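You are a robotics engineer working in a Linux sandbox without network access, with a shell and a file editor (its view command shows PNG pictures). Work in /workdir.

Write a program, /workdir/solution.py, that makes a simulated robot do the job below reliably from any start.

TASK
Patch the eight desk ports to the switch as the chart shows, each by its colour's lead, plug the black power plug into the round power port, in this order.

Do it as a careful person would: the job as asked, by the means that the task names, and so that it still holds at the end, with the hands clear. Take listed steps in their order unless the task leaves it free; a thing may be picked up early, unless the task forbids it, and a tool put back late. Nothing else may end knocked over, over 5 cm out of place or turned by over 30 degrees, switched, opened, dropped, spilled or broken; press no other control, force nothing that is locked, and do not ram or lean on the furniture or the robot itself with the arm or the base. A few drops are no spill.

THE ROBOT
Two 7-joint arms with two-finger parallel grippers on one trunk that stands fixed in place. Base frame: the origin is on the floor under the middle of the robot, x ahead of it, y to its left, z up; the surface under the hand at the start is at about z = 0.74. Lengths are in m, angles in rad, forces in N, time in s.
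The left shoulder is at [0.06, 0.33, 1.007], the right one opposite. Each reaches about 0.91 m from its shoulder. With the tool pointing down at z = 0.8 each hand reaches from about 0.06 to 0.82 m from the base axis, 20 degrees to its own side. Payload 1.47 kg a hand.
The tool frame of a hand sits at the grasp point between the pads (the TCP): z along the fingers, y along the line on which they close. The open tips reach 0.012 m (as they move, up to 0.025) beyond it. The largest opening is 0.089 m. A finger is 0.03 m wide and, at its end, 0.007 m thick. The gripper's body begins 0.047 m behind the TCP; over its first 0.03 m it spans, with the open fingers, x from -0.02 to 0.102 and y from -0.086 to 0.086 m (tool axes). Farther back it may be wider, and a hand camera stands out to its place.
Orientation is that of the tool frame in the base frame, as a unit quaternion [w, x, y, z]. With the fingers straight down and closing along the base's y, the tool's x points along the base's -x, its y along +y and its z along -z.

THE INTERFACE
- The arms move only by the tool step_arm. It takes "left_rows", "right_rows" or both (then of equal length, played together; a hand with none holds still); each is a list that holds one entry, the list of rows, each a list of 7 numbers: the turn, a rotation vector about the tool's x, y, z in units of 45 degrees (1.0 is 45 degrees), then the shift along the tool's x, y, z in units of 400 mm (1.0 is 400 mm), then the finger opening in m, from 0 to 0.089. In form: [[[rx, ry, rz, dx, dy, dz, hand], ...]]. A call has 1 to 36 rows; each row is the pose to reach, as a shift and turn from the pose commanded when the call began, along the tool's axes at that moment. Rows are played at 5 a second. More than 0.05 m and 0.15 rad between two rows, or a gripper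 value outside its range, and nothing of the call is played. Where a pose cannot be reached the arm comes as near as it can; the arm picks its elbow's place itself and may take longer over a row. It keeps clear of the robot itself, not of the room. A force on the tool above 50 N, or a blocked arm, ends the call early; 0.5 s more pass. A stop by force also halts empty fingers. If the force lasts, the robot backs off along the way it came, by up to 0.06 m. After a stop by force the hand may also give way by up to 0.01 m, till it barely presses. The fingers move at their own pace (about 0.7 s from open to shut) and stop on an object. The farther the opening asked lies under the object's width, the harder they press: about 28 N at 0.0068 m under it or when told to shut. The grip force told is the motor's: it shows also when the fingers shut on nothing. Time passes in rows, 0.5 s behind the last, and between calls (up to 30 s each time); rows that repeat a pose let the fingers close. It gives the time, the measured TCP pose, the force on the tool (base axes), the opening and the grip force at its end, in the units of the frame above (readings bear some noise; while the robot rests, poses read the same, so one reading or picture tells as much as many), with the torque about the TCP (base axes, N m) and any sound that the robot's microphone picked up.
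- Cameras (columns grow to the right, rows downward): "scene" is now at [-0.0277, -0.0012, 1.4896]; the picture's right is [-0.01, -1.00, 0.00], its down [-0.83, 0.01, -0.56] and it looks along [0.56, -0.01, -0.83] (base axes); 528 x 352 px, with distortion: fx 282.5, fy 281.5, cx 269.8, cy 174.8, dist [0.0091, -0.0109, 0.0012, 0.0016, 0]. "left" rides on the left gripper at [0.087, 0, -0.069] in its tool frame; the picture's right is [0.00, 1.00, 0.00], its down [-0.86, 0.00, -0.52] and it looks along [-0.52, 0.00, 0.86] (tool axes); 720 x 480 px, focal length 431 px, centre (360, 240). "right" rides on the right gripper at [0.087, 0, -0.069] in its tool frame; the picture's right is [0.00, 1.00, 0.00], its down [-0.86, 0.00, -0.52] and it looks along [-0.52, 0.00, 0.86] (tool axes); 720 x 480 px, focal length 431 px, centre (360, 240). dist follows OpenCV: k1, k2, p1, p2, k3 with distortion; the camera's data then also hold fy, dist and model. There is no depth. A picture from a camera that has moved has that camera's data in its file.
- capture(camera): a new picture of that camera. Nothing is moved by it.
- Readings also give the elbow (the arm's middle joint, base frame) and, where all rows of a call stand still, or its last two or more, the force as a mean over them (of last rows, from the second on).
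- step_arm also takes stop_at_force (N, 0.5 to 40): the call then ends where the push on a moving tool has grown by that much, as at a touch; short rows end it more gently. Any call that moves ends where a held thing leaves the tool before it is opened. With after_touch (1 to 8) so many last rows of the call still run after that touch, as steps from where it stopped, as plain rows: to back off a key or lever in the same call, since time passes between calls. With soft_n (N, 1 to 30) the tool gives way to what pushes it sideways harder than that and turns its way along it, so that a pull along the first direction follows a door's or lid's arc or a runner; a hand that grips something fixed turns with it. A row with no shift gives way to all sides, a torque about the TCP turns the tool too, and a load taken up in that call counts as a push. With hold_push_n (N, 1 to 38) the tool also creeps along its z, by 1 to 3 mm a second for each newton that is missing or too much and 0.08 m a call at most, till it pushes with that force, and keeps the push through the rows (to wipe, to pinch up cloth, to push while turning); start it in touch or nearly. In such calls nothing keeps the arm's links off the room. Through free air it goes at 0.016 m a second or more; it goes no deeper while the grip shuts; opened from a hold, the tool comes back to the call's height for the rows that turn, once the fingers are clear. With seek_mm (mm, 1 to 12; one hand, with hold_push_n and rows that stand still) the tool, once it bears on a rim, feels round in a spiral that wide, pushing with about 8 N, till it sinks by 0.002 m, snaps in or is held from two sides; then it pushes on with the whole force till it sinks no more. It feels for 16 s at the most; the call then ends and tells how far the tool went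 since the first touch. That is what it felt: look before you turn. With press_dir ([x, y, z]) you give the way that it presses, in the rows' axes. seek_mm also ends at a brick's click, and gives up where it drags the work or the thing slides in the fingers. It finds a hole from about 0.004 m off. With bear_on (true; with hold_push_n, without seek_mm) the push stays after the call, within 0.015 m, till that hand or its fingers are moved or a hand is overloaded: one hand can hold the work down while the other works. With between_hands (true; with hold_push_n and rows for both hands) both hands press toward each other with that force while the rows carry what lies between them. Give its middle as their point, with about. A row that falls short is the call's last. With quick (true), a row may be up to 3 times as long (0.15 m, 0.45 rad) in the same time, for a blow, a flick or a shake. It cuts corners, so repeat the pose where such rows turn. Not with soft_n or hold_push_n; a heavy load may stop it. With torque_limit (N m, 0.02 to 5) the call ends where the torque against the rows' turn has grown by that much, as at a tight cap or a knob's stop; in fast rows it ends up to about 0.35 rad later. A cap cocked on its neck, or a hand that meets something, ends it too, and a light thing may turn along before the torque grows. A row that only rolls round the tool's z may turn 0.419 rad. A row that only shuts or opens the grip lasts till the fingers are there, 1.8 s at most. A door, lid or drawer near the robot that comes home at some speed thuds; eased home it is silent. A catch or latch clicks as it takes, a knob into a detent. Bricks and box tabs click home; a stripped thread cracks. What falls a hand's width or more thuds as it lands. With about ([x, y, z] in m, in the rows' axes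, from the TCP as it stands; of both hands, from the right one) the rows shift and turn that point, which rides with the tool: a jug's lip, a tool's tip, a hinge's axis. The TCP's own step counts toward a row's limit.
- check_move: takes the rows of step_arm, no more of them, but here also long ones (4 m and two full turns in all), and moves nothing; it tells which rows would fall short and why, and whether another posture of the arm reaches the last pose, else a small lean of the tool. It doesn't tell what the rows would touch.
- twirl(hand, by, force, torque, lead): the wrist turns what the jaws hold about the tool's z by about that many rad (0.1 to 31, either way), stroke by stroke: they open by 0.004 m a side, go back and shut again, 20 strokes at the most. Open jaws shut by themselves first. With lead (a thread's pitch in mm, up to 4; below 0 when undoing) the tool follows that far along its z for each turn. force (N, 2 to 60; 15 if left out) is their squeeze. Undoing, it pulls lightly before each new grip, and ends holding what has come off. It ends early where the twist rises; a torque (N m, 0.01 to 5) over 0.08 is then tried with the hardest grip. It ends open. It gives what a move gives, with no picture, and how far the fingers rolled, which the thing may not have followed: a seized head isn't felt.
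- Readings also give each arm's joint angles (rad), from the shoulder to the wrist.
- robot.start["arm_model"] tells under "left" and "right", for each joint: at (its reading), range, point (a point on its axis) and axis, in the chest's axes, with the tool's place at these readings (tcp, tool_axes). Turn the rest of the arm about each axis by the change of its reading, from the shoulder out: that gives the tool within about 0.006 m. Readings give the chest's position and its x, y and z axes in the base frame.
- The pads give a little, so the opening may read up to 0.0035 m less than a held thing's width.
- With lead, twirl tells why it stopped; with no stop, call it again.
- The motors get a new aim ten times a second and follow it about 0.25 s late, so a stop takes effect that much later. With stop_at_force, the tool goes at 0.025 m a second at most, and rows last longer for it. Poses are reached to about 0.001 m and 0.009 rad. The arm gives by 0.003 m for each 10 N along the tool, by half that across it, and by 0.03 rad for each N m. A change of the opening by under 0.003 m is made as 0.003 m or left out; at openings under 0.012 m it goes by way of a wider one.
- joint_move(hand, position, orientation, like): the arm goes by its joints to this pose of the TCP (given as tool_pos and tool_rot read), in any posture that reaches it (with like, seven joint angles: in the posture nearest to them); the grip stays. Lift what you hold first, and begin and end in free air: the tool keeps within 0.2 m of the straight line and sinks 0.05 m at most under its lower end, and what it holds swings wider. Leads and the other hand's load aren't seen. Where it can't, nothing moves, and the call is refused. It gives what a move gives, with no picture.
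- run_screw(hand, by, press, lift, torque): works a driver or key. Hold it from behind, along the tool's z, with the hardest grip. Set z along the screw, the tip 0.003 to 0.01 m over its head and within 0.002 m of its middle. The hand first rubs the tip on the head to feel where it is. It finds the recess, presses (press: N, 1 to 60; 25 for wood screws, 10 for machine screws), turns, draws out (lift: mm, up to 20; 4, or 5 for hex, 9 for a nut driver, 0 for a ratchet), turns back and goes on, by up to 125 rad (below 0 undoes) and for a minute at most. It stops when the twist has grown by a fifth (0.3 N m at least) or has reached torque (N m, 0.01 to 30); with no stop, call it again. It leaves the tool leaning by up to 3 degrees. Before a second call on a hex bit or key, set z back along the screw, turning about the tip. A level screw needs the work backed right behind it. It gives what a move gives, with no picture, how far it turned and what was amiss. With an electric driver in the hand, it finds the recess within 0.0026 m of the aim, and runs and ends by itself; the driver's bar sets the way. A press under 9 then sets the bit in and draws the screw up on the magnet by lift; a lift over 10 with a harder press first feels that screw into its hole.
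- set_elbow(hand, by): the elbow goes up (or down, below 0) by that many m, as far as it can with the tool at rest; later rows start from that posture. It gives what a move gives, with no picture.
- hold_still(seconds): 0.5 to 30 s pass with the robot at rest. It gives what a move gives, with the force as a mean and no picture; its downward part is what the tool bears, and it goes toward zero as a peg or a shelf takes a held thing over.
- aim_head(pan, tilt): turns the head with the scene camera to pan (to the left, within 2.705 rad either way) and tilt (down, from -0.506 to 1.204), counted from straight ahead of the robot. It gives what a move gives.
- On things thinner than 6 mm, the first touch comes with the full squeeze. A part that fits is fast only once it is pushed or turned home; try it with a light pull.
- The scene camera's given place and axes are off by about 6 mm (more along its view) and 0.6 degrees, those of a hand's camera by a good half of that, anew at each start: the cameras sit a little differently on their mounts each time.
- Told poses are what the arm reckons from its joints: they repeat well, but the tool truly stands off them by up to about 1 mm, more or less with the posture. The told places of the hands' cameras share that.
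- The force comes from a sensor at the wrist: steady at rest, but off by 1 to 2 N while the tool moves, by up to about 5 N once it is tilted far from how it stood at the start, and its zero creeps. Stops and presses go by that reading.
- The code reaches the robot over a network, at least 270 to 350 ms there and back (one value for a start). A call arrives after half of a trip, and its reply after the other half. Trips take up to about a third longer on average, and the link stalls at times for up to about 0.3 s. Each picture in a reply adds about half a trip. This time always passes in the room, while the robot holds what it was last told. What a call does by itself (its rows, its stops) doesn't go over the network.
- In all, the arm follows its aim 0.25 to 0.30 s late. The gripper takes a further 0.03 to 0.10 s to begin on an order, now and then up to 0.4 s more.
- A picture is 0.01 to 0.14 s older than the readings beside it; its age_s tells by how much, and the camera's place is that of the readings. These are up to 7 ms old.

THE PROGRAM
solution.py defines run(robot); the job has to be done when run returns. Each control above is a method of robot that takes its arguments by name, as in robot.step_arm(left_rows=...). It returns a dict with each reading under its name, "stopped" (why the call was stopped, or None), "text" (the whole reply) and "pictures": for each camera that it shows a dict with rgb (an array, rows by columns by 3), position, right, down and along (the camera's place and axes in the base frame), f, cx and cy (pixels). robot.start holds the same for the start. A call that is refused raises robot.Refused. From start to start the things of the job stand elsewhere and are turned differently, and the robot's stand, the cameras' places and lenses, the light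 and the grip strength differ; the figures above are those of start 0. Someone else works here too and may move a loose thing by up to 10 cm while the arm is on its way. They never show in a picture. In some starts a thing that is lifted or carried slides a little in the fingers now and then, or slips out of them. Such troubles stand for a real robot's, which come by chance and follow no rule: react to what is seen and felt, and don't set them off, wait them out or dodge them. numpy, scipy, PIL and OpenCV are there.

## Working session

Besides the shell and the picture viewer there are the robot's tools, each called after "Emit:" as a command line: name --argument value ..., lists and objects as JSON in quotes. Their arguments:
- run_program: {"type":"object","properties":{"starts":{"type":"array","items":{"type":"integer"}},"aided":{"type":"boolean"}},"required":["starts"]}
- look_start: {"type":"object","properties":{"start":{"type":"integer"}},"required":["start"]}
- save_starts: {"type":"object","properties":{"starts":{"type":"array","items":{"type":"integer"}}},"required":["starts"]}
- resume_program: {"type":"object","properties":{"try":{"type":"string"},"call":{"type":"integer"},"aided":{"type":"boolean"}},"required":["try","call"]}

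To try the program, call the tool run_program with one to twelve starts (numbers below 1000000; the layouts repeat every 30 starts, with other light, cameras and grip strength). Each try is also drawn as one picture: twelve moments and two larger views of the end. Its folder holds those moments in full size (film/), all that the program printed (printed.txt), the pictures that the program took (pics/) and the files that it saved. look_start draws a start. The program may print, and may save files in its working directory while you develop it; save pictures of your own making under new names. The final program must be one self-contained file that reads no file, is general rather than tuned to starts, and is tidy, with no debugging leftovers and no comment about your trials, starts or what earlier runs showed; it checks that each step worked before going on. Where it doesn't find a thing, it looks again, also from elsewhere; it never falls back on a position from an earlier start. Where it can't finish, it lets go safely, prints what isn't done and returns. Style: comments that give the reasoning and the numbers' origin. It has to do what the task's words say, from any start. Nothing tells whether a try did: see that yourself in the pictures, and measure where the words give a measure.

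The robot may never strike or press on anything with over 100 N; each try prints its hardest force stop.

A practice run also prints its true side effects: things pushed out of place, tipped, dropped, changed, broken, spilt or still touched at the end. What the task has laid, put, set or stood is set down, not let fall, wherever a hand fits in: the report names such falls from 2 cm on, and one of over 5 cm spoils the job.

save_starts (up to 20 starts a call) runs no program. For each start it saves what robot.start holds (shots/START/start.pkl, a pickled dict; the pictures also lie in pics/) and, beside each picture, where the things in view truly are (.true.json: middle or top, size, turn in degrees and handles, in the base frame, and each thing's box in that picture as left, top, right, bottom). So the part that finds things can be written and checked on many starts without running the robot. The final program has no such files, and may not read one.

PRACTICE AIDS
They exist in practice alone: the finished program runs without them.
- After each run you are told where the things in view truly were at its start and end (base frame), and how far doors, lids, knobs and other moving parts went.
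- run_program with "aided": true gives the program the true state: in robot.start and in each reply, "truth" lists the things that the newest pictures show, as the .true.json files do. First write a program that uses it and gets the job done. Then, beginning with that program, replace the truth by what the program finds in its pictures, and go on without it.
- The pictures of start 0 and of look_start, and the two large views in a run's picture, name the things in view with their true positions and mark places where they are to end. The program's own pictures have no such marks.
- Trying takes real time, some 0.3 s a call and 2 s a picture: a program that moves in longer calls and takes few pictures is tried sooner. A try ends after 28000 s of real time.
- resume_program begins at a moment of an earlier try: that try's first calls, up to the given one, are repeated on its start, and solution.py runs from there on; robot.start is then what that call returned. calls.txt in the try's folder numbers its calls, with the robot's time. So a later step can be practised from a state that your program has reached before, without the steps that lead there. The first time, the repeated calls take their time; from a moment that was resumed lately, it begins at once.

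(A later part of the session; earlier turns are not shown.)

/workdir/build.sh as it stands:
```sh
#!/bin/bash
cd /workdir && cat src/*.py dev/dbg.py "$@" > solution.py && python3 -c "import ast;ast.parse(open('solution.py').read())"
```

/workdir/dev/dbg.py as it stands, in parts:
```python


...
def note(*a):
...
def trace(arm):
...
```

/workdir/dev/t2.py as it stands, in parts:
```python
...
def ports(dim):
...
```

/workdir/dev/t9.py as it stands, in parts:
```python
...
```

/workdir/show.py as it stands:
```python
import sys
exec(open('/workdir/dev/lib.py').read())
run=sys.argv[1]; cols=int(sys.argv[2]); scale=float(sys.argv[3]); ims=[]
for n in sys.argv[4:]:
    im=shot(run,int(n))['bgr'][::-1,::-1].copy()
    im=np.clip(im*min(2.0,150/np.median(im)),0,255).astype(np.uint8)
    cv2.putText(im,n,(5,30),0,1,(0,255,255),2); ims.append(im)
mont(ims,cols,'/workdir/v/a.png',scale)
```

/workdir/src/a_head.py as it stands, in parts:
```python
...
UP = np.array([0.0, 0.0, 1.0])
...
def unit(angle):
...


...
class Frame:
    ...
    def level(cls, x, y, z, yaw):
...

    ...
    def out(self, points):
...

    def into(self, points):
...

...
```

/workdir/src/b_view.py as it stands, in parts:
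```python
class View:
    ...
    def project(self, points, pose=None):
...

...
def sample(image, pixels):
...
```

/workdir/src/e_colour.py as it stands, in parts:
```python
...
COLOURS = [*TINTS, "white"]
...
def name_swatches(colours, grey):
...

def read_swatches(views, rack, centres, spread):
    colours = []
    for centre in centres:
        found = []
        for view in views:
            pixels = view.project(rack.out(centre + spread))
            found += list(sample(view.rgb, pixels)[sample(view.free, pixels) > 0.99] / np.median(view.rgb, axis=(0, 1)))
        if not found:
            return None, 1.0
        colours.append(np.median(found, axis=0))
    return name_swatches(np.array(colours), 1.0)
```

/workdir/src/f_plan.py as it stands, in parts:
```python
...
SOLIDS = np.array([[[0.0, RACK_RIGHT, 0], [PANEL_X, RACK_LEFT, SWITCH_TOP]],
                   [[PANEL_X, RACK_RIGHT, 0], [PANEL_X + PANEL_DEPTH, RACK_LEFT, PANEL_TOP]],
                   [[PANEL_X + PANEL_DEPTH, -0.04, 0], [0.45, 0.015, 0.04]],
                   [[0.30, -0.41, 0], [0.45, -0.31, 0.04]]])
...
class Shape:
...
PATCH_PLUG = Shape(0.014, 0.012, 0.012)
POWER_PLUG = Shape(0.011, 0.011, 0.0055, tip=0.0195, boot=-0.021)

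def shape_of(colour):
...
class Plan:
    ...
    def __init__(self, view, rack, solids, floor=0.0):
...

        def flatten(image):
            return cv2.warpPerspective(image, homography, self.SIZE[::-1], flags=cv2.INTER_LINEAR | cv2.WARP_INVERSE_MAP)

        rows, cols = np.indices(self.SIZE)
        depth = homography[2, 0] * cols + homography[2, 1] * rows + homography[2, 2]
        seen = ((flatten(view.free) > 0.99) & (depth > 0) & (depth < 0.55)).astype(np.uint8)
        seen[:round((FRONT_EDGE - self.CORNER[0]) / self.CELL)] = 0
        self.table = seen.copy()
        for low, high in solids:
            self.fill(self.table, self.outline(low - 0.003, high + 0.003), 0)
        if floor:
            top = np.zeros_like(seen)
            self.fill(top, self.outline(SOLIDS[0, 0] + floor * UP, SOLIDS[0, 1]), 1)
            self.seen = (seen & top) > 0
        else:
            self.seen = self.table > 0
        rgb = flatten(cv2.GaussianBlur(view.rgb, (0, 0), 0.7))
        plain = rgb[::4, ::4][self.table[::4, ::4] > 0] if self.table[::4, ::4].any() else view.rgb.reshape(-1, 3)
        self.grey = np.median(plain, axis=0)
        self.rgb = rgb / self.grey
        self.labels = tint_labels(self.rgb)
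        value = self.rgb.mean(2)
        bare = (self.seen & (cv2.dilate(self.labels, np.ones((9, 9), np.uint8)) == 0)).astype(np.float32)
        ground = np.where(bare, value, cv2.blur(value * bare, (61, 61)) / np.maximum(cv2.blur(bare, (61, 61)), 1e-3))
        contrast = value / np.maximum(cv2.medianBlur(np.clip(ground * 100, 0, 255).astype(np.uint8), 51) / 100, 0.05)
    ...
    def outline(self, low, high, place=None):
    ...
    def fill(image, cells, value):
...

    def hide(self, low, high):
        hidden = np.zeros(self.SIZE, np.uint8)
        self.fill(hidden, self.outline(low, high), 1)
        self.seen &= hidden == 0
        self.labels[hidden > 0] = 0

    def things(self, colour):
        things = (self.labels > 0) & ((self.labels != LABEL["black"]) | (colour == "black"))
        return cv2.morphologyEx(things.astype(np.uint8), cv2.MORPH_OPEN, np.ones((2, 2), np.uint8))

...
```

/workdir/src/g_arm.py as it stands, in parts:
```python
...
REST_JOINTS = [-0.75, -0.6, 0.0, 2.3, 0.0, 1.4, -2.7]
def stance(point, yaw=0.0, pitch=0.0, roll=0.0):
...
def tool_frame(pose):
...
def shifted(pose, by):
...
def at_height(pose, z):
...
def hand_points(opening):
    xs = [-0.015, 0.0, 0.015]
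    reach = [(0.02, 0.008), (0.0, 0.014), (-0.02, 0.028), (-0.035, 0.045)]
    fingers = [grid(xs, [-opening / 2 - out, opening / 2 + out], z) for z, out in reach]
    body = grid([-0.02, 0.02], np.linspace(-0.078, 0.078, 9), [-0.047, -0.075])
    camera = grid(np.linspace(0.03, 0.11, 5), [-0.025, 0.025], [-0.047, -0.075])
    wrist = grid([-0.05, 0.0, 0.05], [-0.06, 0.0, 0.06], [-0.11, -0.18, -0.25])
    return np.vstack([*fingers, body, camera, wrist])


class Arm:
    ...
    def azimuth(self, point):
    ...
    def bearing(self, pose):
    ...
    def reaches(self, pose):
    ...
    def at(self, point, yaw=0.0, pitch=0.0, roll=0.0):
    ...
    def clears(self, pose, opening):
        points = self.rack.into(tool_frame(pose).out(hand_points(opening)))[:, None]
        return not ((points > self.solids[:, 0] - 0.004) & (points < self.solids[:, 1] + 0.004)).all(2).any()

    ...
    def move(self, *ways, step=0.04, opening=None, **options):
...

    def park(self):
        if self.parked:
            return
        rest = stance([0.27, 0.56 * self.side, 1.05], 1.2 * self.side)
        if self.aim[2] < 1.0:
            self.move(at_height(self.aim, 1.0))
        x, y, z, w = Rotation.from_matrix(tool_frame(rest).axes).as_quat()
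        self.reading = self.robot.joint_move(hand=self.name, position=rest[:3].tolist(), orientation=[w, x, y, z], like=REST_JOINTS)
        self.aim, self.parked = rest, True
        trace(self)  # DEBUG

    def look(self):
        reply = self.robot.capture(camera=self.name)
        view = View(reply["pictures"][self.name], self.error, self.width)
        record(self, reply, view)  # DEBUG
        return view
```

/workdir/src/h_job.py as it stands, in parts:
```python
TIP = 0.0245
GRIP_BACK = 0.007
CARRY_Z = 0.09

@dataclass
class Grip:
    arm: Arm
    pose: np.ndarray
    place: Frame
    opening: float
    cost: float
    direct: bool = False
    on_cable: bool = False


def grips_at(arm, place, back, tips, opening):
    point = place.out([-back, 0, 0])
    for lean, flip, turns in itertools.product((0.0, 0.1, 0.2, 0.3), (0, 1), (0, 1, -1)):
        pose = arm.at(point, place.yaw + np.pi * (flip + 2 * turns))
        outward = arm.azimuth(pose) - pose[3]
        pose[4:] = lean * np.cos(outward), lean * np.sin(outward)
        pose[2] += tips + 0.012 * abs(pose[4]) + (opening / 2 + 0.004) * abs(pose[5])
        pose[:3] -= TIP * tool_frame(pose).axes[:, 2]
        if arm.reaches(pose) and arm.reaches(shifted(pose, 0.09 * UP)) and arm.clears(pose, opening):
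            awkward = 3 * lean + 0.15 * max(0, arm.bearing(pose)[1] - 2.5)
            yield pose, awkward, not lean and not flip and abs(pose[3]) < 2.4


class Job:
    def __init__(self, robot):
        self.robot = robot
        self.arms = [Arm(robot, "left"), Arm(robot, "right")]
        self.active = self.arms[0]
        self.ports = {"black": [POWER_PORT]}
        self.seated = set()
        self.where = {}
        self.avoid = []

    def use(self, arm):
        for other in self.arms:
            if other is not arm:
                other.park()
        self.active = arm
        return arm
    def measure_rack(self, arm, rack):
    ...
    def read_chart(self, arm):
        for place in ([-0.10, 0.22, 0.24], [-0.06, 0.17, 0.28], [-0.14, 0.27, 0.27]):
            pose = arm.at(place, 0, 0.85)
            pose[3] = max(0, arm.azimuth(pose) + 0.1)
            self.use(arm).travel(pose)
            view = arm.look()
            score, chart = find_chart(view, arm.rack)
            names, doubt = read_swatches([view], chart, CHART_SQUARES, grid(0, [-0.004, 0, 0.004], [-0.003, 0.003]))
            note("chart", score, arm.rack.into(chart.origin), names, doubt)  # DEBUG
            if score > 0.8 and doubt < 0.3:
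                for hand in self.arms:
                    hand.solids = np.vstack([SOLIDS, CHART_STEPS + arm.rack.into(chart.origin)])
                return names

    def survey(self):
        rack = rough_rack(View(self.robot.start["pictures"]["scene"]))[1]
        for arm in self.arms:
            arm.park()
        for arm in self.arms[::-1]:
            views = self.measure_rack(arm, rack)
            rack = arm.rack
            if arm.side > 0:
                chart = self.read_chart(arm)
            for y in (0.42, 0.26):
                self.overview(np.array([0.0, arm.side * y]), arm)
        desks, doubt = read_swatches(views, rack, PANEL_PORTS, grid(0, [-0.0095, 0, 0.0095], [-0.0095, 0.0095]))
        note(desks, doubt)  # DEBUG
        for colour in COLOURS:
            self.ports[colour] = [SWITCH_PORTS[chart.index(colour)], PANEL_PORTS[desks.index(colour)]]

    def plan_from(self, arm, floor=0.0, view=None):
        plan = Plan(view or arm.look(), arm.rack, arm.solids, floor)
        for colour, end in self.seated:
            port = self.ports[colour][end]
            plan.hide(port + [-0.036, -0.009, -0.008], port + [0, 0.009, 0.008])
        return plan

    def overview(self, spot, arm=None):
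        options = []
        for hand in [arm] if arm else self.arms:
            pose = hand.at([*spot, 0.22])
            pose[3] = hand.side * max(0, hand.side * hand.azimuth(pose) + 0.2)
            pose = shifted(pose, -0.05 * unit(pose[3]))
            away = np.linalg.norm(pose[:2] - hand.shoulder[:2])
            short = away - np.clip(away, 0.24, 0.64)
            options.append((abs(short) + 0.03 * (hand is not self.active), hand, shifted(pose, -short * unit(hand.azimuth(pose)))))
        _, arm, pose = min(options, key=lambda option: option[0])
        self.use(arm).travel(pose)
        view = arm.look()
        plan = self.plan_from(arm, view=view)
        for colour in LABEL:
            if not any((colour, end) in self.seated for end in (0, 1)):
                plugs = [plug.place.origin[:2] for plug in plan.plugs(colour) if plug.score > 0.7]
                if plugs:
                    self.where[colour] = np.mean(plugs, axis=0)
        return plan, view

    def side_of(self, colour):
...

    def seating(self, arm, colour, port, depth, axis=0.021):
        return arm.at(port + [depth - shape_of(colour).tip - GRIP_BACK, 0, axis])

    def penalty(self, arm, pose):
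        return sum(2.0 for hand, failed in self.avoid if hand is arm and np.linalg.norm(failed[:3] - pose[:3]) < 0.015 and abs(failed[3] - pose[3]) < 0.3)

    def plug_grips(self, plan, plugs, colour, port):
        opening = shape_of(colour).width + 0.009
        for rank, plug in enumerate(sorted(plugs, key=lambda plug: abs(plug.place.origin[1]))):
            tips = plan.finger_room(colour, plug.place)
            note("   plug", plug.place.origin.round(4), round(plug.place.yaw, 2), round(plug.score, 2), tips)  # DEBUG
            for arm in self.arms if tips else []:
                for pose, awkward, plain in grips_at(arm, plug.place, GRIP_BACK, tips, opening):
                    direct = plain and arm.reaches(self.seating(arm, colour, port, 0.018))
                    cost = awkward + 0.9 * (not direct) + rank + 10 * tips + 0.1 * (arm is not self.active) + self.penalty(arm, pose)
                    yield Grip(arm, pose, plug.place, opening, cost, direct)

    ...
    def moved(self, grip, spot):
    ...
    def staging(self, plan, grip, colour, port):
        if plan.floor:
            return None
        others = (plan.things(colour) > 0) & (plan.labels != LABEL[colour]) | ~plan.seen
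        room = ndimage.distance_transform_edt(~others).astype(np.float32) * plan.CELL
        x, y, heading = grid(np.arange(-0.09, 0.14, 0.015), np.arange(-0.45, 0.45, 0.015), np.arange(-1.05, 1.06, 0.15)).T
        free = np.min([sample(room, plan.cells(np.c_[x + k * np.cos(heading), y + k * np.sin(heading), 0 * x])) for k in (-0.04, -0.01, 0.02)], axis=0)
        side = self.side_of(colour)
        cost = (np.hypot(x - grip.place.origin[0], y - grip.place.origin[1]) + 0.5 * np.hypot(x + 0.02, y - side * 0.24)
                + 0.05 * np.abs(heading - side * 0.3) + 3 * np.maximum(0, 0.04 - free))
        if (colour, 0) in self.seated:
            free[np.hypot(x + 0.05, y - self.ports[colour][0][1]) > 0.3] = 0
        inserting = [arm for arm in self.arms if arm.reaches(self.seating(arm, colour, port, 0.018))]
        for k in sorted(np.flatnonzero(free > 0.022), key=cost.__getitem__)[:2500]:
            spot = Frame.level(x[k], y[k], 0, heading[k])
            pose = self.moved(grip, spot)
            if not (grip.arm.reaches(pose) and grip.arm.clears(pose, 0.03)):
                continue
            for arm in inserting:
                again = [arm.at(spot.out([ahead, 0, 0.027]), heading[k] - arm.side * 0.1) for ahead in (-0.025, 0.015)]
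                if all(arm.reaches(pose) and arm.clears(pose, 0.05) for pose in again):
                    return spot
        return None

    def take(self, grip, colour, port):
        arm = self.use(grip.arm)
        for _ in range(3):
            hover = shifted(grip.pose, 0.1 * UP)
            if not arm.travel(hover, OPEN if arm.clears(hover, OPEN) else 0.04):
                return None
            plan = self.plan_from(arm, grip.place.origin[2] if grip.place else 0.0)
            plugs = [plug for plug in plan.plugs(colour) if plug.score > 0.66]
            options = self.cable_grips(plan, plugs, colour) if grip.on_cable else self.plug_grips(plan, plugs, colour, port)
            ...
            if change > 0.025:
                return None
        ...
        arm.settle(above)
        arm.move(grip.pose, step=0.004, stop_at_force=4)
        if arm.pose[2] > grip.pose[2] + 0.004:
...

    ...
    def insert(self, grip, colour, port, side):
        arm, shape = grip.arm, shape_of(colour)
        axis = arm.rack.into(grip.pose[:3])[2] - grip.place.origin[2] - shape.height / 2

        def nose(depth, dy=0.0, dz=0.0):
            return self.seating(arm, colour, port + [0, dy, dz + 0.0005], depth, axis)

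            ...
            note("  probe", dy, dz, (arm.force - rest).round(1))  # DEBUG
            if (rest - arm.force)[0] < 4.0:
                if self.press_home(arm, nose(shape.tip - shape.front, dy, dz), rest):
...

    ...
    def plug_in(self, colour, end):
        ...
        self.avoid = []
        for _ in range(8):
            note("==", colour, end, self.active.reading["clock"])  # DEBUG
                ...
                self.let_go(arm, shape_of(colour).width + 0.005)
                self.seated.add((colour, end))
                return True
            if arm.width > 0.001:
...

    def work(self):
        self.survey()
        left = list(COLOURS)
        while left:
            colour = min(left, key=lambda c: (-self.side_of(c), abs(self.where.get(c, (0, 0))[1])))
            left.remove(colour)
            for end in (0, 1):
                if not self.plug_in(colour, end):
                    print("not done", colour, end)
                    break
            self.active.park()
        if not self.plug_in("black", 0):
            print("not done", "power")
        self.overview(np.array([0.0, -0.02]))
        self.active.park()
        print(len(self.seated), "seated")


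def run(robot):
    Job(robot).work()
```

View /workdir/v/a.png

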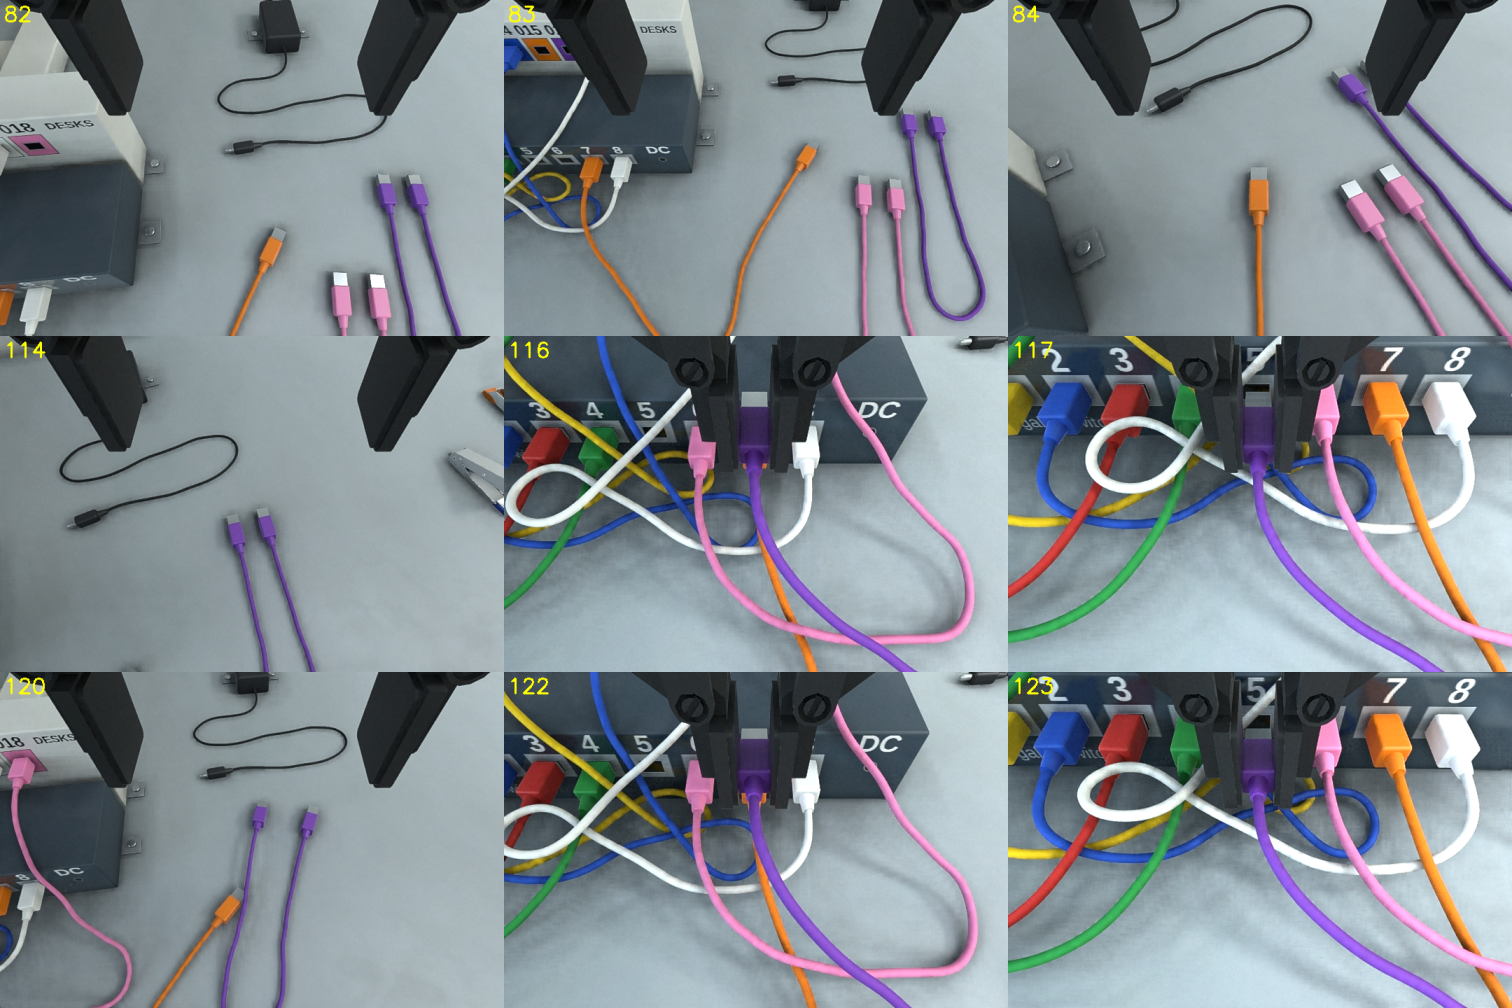

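```bash
cd /workdir && cat > dev/ed.py <<'E'
def sub(f,a,b,n=1):
    f='/workdir/src/'+f; s=open(f).read(); assert a in s,(f,a); open(f,'w').write(s.replace(a,b) if n==0 else s.replace(a,b,n))
def between(f,a,b,new):
    f='/workdir/src/'+f; s=open(f).read(); i=s.index(a); j=s.index(b,i+1) if b else len(s); open(f,'w').write(s[:i]+new+s[j:])
E
python3 - <<'E'
exec(open('dev/ed.py').read())
sub('f_plan.py','Shape(0.011, 0.011, 0.0055,','Shape(0.012, 0.012, 0.0055,')
between('e_colour.py','def read_swatches',None,'''def read_swatches(sights, centres, spread):
    colours = []
    for centre in centres:
        found = []
        for view, frame in sights:
            pixels = view.project(frame.out(centre + spread))
            found += list(sample(view.rgb, pixels)[sample(view.free, pixels) > 0.99] / np.median(view.rgb, axis=(0, 1)))
        if not found:
            return None, 1.0
        colours.append(np.median(found, axis=0))
    return name_swatches(np.array(colours), 1.0)
''')
sub('h_job.py','read_swatches([view], chart, CHART','read_swatches([(view, chart)], CHART')
sub('h_job.py','''        for arm in self.arms[::-1]:
            views = self.measure_rack(arm, rack)
''','''        sights = []
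        for arm in self.arms[::-1]:
            sights += [(view, arm.rack) for view in self.measure_rack(arm, rack)]
''')
sub('h_job.py','read_swatches(views, rack, PANEL','read_swatches(sights, PANEL')
sub('h_job.py','GRIP_BACK = 0.007','GRIP_BACK = 0.011')
between('h_job.py','@dataclass\nclass Grip','class Job','''@dataclass
class Grip:
    arm: Arm
    pose: np.ndarray
    place: Frame
    opening: float
    cost: float = 0.0
    direct: bool = False
    on_cable: bool = False

    def seating(self, shape, port, depth):
        ahead, _, above = self.place.into(self.arm.rack.into(self.pose[:3]))
        return self.arm.at(port + [depth - shape.tip + ahead, 0, above - shape.height / 2], pitch=self.pose[4])


def grip_pose(arm, point, yaw, pitch, roll, tips, opening):
    pose = arm.at(point, yaw, pitch, roll)
    pose[2] += tips + 0.012 * abs(pitch) + (opening / 2 + 0.004) * abs(roll)
    pose[:3] -= TIP * tool_frame(pose).axes[:, 2]
    return pose


def grips_at(arm, place, back, tips, opening):
    point = place.out([-back, 0, 0])
    for flip, turns in itertools.product((0, 1), (0, 1, -1)):
        yaw = place.yaw + np.pi * (flip + 2 * turns)
        outward = unit(arm.azimuth(arm.rack.out(point)) - arm.rack.yaw - yaw)[:2]
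        for pitch, roll in [(0, 0), (0.08, 0), (0.15, 0), 0.1 * outward, 0.2 * outward, 0.3 * outward]:
            pose = grip_pose(arm, point, yaw, pitch, roll, tips, opening)
            if arm.reaches(pose) and arm.reaches(shifted(pose, 0.09 * UP)) and arm.clears(pose, opening):
                awkward = 3 * np.hypot(pitch, roll) + 0.15 * max(0, arm.bearing(pose)[1] - 2.5)
                yield pose, awkward, not roll and not flip and abs(pose[3]) < 2.4


def can_seat(grip, shape, port):
    return all(grip.arm.reaches(grip.seating(shape, port + [0, 0, rise], depth)) for rise, depth in [(0, 0.02), (0.035, -0.012)])


''')
between('h_job.py','    def seating(self, arm, colour','    def penalty','')
sub('h_job.py','direct = plain and arm.reaches(self.seating(arm, colour, port, 0.018))','direct = plain and can_seat(Grip(arm, pose, plug.place, opening), shape_of(colour), port)')
between('h_job.py','        inserting = [arm','        return None\n\n    def take','''        home, inserting = Frame.level(0, 0, 0, 0), []
        for arm in self.arms:
            inserting += [(arm, pitch) for pitch in (0, 0.08, 0.15)
                          if can_seat(Grip(arm, grip_pose(arm, [-GRIP_BACK, 0, 0], 0, pitch, 0, 0.0025, 0), home, 0), shape_of(colour), port)][:1]
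        for k in sorted(np.flatnonzero(free > 0.022), key=cost.__getitem__)[:2500]:
            spot = Frame.level(x[k], y[k], 0, heading[k])
            pose = self.moved(grip, spot)
            if not (grip.arm.reaches(pose) and grip.arm.clears(pose, 0.03)):
                continue
            for arm, pitch in inserting:
                again = [arm.at(spot.out([ahead, 0, 0.027]), heading[k] - arm.side * 0.1, pitch) for ahead in (-0.025, 0.015)]
                if all(arm.reaches(pose) and arm.clears(pose, 0.05) for pose in again):
                    return spot
''')
sub('h_job.py','stop_at_force=4','stop_at_force=8',0)
sub('h_job.py','''        axis = arm.rack.into(grip.pose[:3])[2] - grip.place.origin[2] - shape.height / 2
''','')
sub('h_job.py','return self.seating(arm, colour, port + [0, dy, dz + 0.0005], depth, axis)','return grip.seating(shape, port + [0, dy, dz + 0.0005], depth)')
sub('h_job.py','(rest - arm.force)[0] < 4.0','(rest - arm.force)[0] < 7.5')
between('g_arm.py','    def park(self)','    def look','''    def park(self):
        if self.parked:
            return
        rest = stance([0.27, 0.56 * self.side, 1.05], 1.2 * self.side)
        x, y, z, w = Rotation.from_matrix(tool_frame(rest).axes).as_quat()
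        self.aim = self.pose
        nearer = max(0.0, np.linalg.norm(self.aim[:2] - self.shoulder[:2]) - 0.55) * unit(self.azimuth(self.aim))
        clear = at_height(self.aim, max(self.aim[2], 0.9))
        for ways in ([clear, at_height(shifted(clear, -nearer), 1.0)], [(clear + rest) / 2], [rest]):
            self.move(*ways)
            try:
                self.reading = self.robot.joint_move(hand=self.name, position=rest[:3].tolist(), orientation=[w, x, y, z], like=REST_JOINTS)
            except self.robot.Refused:
                note("   !refused")  # DEBUG
                continue
            self.aim = rest
            break
        self.parked = True
        trace(self)  # DEBUG

''')
between('h_job.py','    def work(self)','def run','''    def work(self):
        self.survey()
        for _ in range(2):
            left = [colour for colour in COLOURS if (colour, 1) not in self.seated]
            while left:
                colour = min(left, key=lambda c: (-self.side_of(c), abs(self.where.get(c, (0, 0))[1])))
                left.remove(colour)
                for end in (0, 1):
                    if (colour, end) not in self.seated and not self.plug_in(colour, end):
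                        print("not done", colour, end)
                        break
                self.active.park()
        if not self.plug_in("black", 0):
            print("not done", "power")
        note("== end 0", self.active.reading["clock"])  # DEBUG
        self.overview(np.array([0.0, -0.02]))
        self.active.park()
        print(len(self.seated), "seated")


''')
sub('h_job.py','for _ in range(8):','for _ in range(5):')
E
cat >> dev/dbg.py <<'E'
_run = run
def run(robot):
    import traceback
    try:
        _run(robot)
    except Exception:
        note("!crash", traceback.format_exc())
        print("CRASH", traceback.format_exc()[-300:])
E
sed -i 's/plan=Plan(View(d\[.ro0.\]\[0\],opening=0.089),rack)/plan=Plan(View(d["ro0"][0],opening=0.089),rack,j.arms[0].solids)/; /read_swatches/d' dev/t9.py; python3 dev/t9.py; ./build.sh;  ./tr.sh 014_start31 "== yellow 1 95" "== yellow 1 127" 150;  ./tr.sh 014_start32 "== orange 1 68" "== orange 1 70" 150
```

```text
   plug [-0.005 -0.195  0.   ] -0.46 0.87 0.0025
   plug [-0.019 -0.224  0.   ] -0.4 0.85 0.0025
white left [-0.029 -0.22   0.027] [-0.4  0.   0. ] 1.02 True False (array([-0.03 , -0.255,  0.   ]), np.float64(-0.45))
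white left [-0.045 -0.175  0.025] [-0.45  0.    0.  ] 2.51 False True (array([-0.03 , -0.255,  0.   ]), np.float64(-0.45))
  times 0.2 0.8 0.1
   plug [ 0.077 -0.29   0.   ] 0.13 0.88 0.0025
   plug [ 0.081 -0.323  0.   ] 0.15 0.88 0.0025
orange right [ 0.066 -0.291  0.027] [0.13 0.   0.  ] 0.12 True False (array([ 0.075, -0.24 ,  0.   ]), np.float64(0.15))
orange right [ 0.035 -0.331  0.025] [0.13 0.   0.  ] 2.53 False True (array([ 0.075, -0.24 ,  0.   ]), np.float64(0.15))
  times 0.2 1.7 0.1
   plug [ 0.126 -0.233  0.   ] 1.62 0.77 0.0025
black left [ 0.122 -0.242  0.03 ] [ 1.62 -0.1  -0.17] 1.52 False False (array([ 0.045, -0.255,  0.   ]), np.float64(0.15))
black right [ 0.126 -0.312  0.025] [-1.64  0.    0.  ] 3.01 False True (array([ 0.075, -0.24 ,  0.   ]), np.float64(0.15))
  times 0.2 1.5 0.1
white right [ 0.082 -0.262  0.025] [-0.68  0.    0.  ] 3.02 False True None
  times 0.0 0.1 0.0
   plug [-0.064 -0.291  0.   ] 0.32 0.86 0.0025
   plug [-0.054 -0.322  0.   ] 0.32 0.86 0.0025
orange right [-0.074 -0.294  0.027] [-2.82  0.    0.  ] 1.03 False False (array([-0.03, -0.24,  0.  ]), np.float64(-0.3))
orange right [-0.096 -0.337  0.025] [-2.84  0.    0.  ] 2.52 False True (array([-0.03, -0.24,  0.  ]), np.float64(-0.3))
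  times 0.1 0.5 0.1
   plug [ 0.132 -0.253  0.   ] 1.68 0.82 0.0025
black right [ 0.133 -0.264  0.027] [-4.6  0.   0. ] 1.31 False False (array([ 0.03, -0.27,  0.  ]), np.float64(0.0))
black right [ 0.138 -0.298  0.025] [-1.74  0.    0.  ] 2.52 False True (array([ 0.075, -0.3  ,  0.   ]), np.float64(-0.3))
  times 0.1 1.7 0.1
   plug [ 0.083 -0.252  0.   ] -0.37 0.8 0.0025
   plug [ 0.069 -0.281  0.   ] -0.37 0.8 0.0025
white right [ 0.073 -0.248  0.027] [-0.37  0.    0.  ] 0.12 True False (array([ 0.075, -0.315,  0.   ]), np.float64(-0.3))
white right [ 0.028 -0.263  0.025] [-0.41  0.    0.  ] 2.53 False True (array([ 0.075, -0.315,  0.   ]), np.float64(-0.3))
  times 0.2 1.3 0.1
   plug [-0.012 -0.303  0.   ] -0.08 0.88 0.0025
   plug [-0.015 -0.335  0.   ] -0.06 0.87 0.0052
orange left [-0.023 -0.302  0.027] [-0.08  0.    0.  ] 0.02 True False (array([-0.03, -0.27,  0.  ]), np.float64(-0.15))
orange left [-0.057 -0.3    0.025] [-0.12  0.    0.  ] 2.51 False True (array([-0.03, -0.27,  0.  ]), np.float64(-0.15))
  times 0.2 0.6 0.1
   plug [ 0.158 -0.282  0.   ] 1.63 0.79 0.0025
black right [ 0.159 -0.293  0.027] [-1.51  0.    0.  ] 1.03 False False (array([ 0.105, -0.315,  0.   ]), np.float64(0.0))
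black right [ 0.16  -0.327  0.025] [-1.87  0.    0.  ] 2.51 False True (array([ 0.105, -0.315,  0.   ]), np.float64(0.0))
  times 0.1 1.0 0.1
   plug [ 0.017 -0.215  0.   ] -0.22 0.89 0.0025
   plug [ 0.01  -0.247  0.   ] -0.2 0.87 0.0025
white left [-0.001 -0.245  0.027] [-0.19  0.    0.  ] 1.02 True False (array([ 0.09 , -0.255,  0.   ]), np.float64(-0.3))
white left [-0.034 -0.237  0.025] [-0.22  0.    0.  ] 2.52 False True (array([ 0.105, -0.255,  0.   ]), np.float64(-0.45))
  times 0.2 1.0 0.1
   plug [ 0.05  -0.296  0.   ] -0.24 0.86 0.0025
   plug [ 0.043 -0.328  0.   ] -0.2 0.89 0.0025
orange right [ 0.039 -0.293  0.027] [-0.23  0.    0.  ] 0.12 True False (array([ 0.105, -0.255,  0.   ]), np.float64(-0.3))
orange right [-0.001 -0.318  0.025] [-0.22  0.    0.  ] 2.51 False True (array([ 0.105, -0.27 ,  0.   ]), np.float64(-0.45))
  times 0.1 1.5 0.1
   plug [ 0.127 -0.232  0.   ] 1.59 0.81 0.0025
black left [ 0.126 -0.241  0.029] [ 1.6  -0.08 -0.06] 1.23 False False (array([ 0.09, -0.24,  0.  ]), np.float64(0.3))
black right [ 0.128 -0.288  0.025] [-1.73  0.    0.  ] 2.66 False True (array([ 0.09 , -0.255,  0.   ]), np.float64(-0.3))
  times 0.1 1.5 0.1
== orange 1 687.9
r t=691.0 p=[-0.0782,-0.3076,0.2197,-0.014,0.002,0.004] miss=1.2/0.004 F=[0.0,0.9,0.1] w=0.0888  
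shot 80
plug [-0.037 -0.3    0.   ] -0.76 0.87 0.0025
grip right [ 0.507 -0.23   0.767 -0.763  0.     0.   ] cost 0.03 direct 
spot (array([-0.015,-0.24 , 0.   ]),(-0.45))
r t=694.4 p=[-0.0416,-0.2944,0.1271,-0.758,-0.0,0.0] miss=0.9/0.005 F=[0.3,1.0,0.2] w=0.0888  
shot 81
plug [-0.036 -0.3    0.   ] -0.75 0.88 0.0025
r t=696.6 p=[-0.0415,-0.2945,0.0427,-0.7454,-0.003,-0.0033] miss=0.9/0.008 F=[0.3,0.7,0.5] w=0.0228  
r t=697.7 p=[-0.0408,-0.2958,0.0428,-0.7562,0.003,0.0033] miss=0.7/0.003 F=[0.0,0.8,0.0] w=0.0228  
r t=699.6 p=[-0.0408,-0.2959,0.0269,-0.7562,0.0037,0.0015] miss=0.7/0.004 F=[0.3,0.9,0.3] w=0.0228  
r t=700.9 p=[-0.0408,-0.296,0.0271,-0.7562,0.003,0.0033] miss=0.8/0.003 F=[0.3,0.9,0.4] w=0.0137  
r t=704.9 p=[0.0025,-0.128,0.1409,-0.1161,0.0022,-0.0039] miss=128.2/0.116 F=[-0.2,0.6,0.1] w=0.0  stopped in row 16 (right hand): the held thing left
lost
r t=706.6 p=[0.0025,-0.1279,0.1408,-0.1161,0.0041,-0.0018] miss=0.1/0.002 F=[-0.1,0.8,0.1] w=0.0228  
r t=708.1 p=[0.0024,-0.1276,0.1714,-0.1141,0.0041,-0.0018] miss=0.6/0.002 F=[0.0,0.8,0.2] w=0.0228  
== orange 1 708.1
```

```bash
cd /workdir && python3 show.py 014_start31 3 0.7 17 18 20 && cp v/a.png v/b.png && python3 show.py 014_start32 3 0.7 80 81 82 && python3 -c "
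import cv2,numpy as np
cv2.imwrite('v/a.png',np.vstack([cv2.imread('v/b.png'),cv2.imread('v/a.png')]))"
```

```text
(no output)
```

View /workdir/v/a.png

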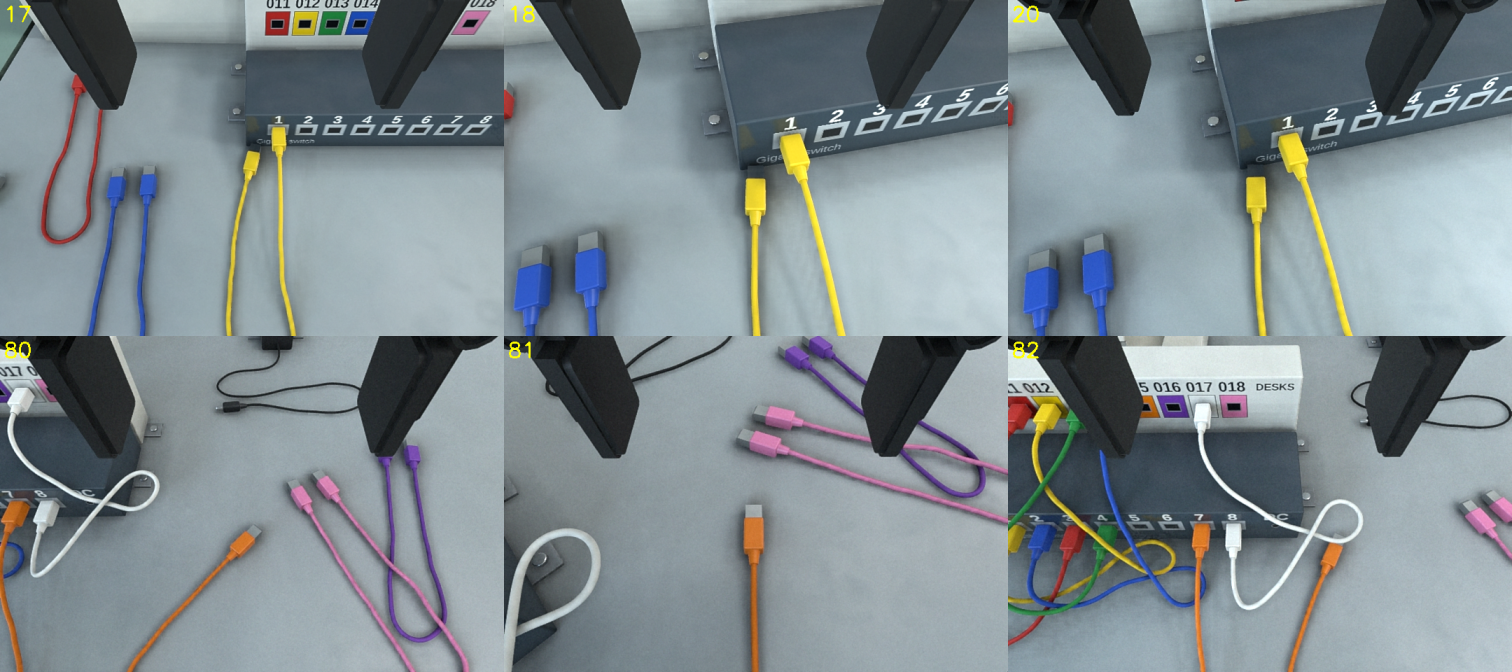

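```bash
cd /workdir && python3 - <<'E'
exec(open('dev/ed.py').read())
between('f_plan.py','        self.table = seen.copy()','        rgb = flatten','''        self.table = seen.copy()
        if floor:
            top = np.zeros_like(seen)
            self.fill(top, self.outline(SOLIDS[0, 0] + floor * UP, SOLIDS[0, 1]), 1)
            seen &= top
        for low, high in solids:
            for image in [self.table, seen] if high[2] > floor else [self.table]:
                self.fill(image, self.outline(low - 0.003, high + 0.003), 0)
        self.seen = seen > 0
''')
between('f_plan.py','    def hide(','    def things','')
between('h_job.py','    def plan_from','    def overview','''    def plan_from(self, arm, floor=0.0, view=None):
        return Plan(view or arm.look(), arm.rack, arm.solids, floor)

    def mark_seated(self, colour, end):
        self.seated.add((colour, end))
        for arm in self.arms:
            arm.solids = np.vstack([arm.solids, [self.ports[colour][end] + [[-0.031, -0.007, -0.006], [0, 0.007, 0.006]]]])

''')
sub('h_job.py','''                self.seated.add((colour, end))
                return True''','''                self.mark_seated(colour, end)
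                return True''')
sub('g_arm.py','''[-opening / 2 - out, opening / 2 + out], z)''','''np.outer([-1, 1], opening / 2 + np.array([0.002, out])).ravel(), z)''')
sub('g_arm.py','''        points = self.rack.into(tool_frame(pose).out(hand_points(opening)))[:, None]
''','''        hand = self.rack.into(tool_frame(pose).out(hand_points(opening)))
        points = np.vstack([hand + rise * UP for rise in (0, 0.012, 0.03)])[:, None]
''')
E
python3 dev/t9.py | grep times; ./build.sh
```

```text
  times 0.1 0.7 0.1
  times 0.1 2.1 0.1
  times 0.2 1.6 0.1
  times 0.0 0.1 0.0
  times 0.1 0.5 0.1
  times 0.1 2.1 0.1
  times 0.2 1.4 0.1
  times 0.1 0.7 0.1
  times 0.1 1.2 0.1
  times 0.2 1.1 0.1
  times 0.2 1.7 0.1
  times 0.1 1.8 0.1
```

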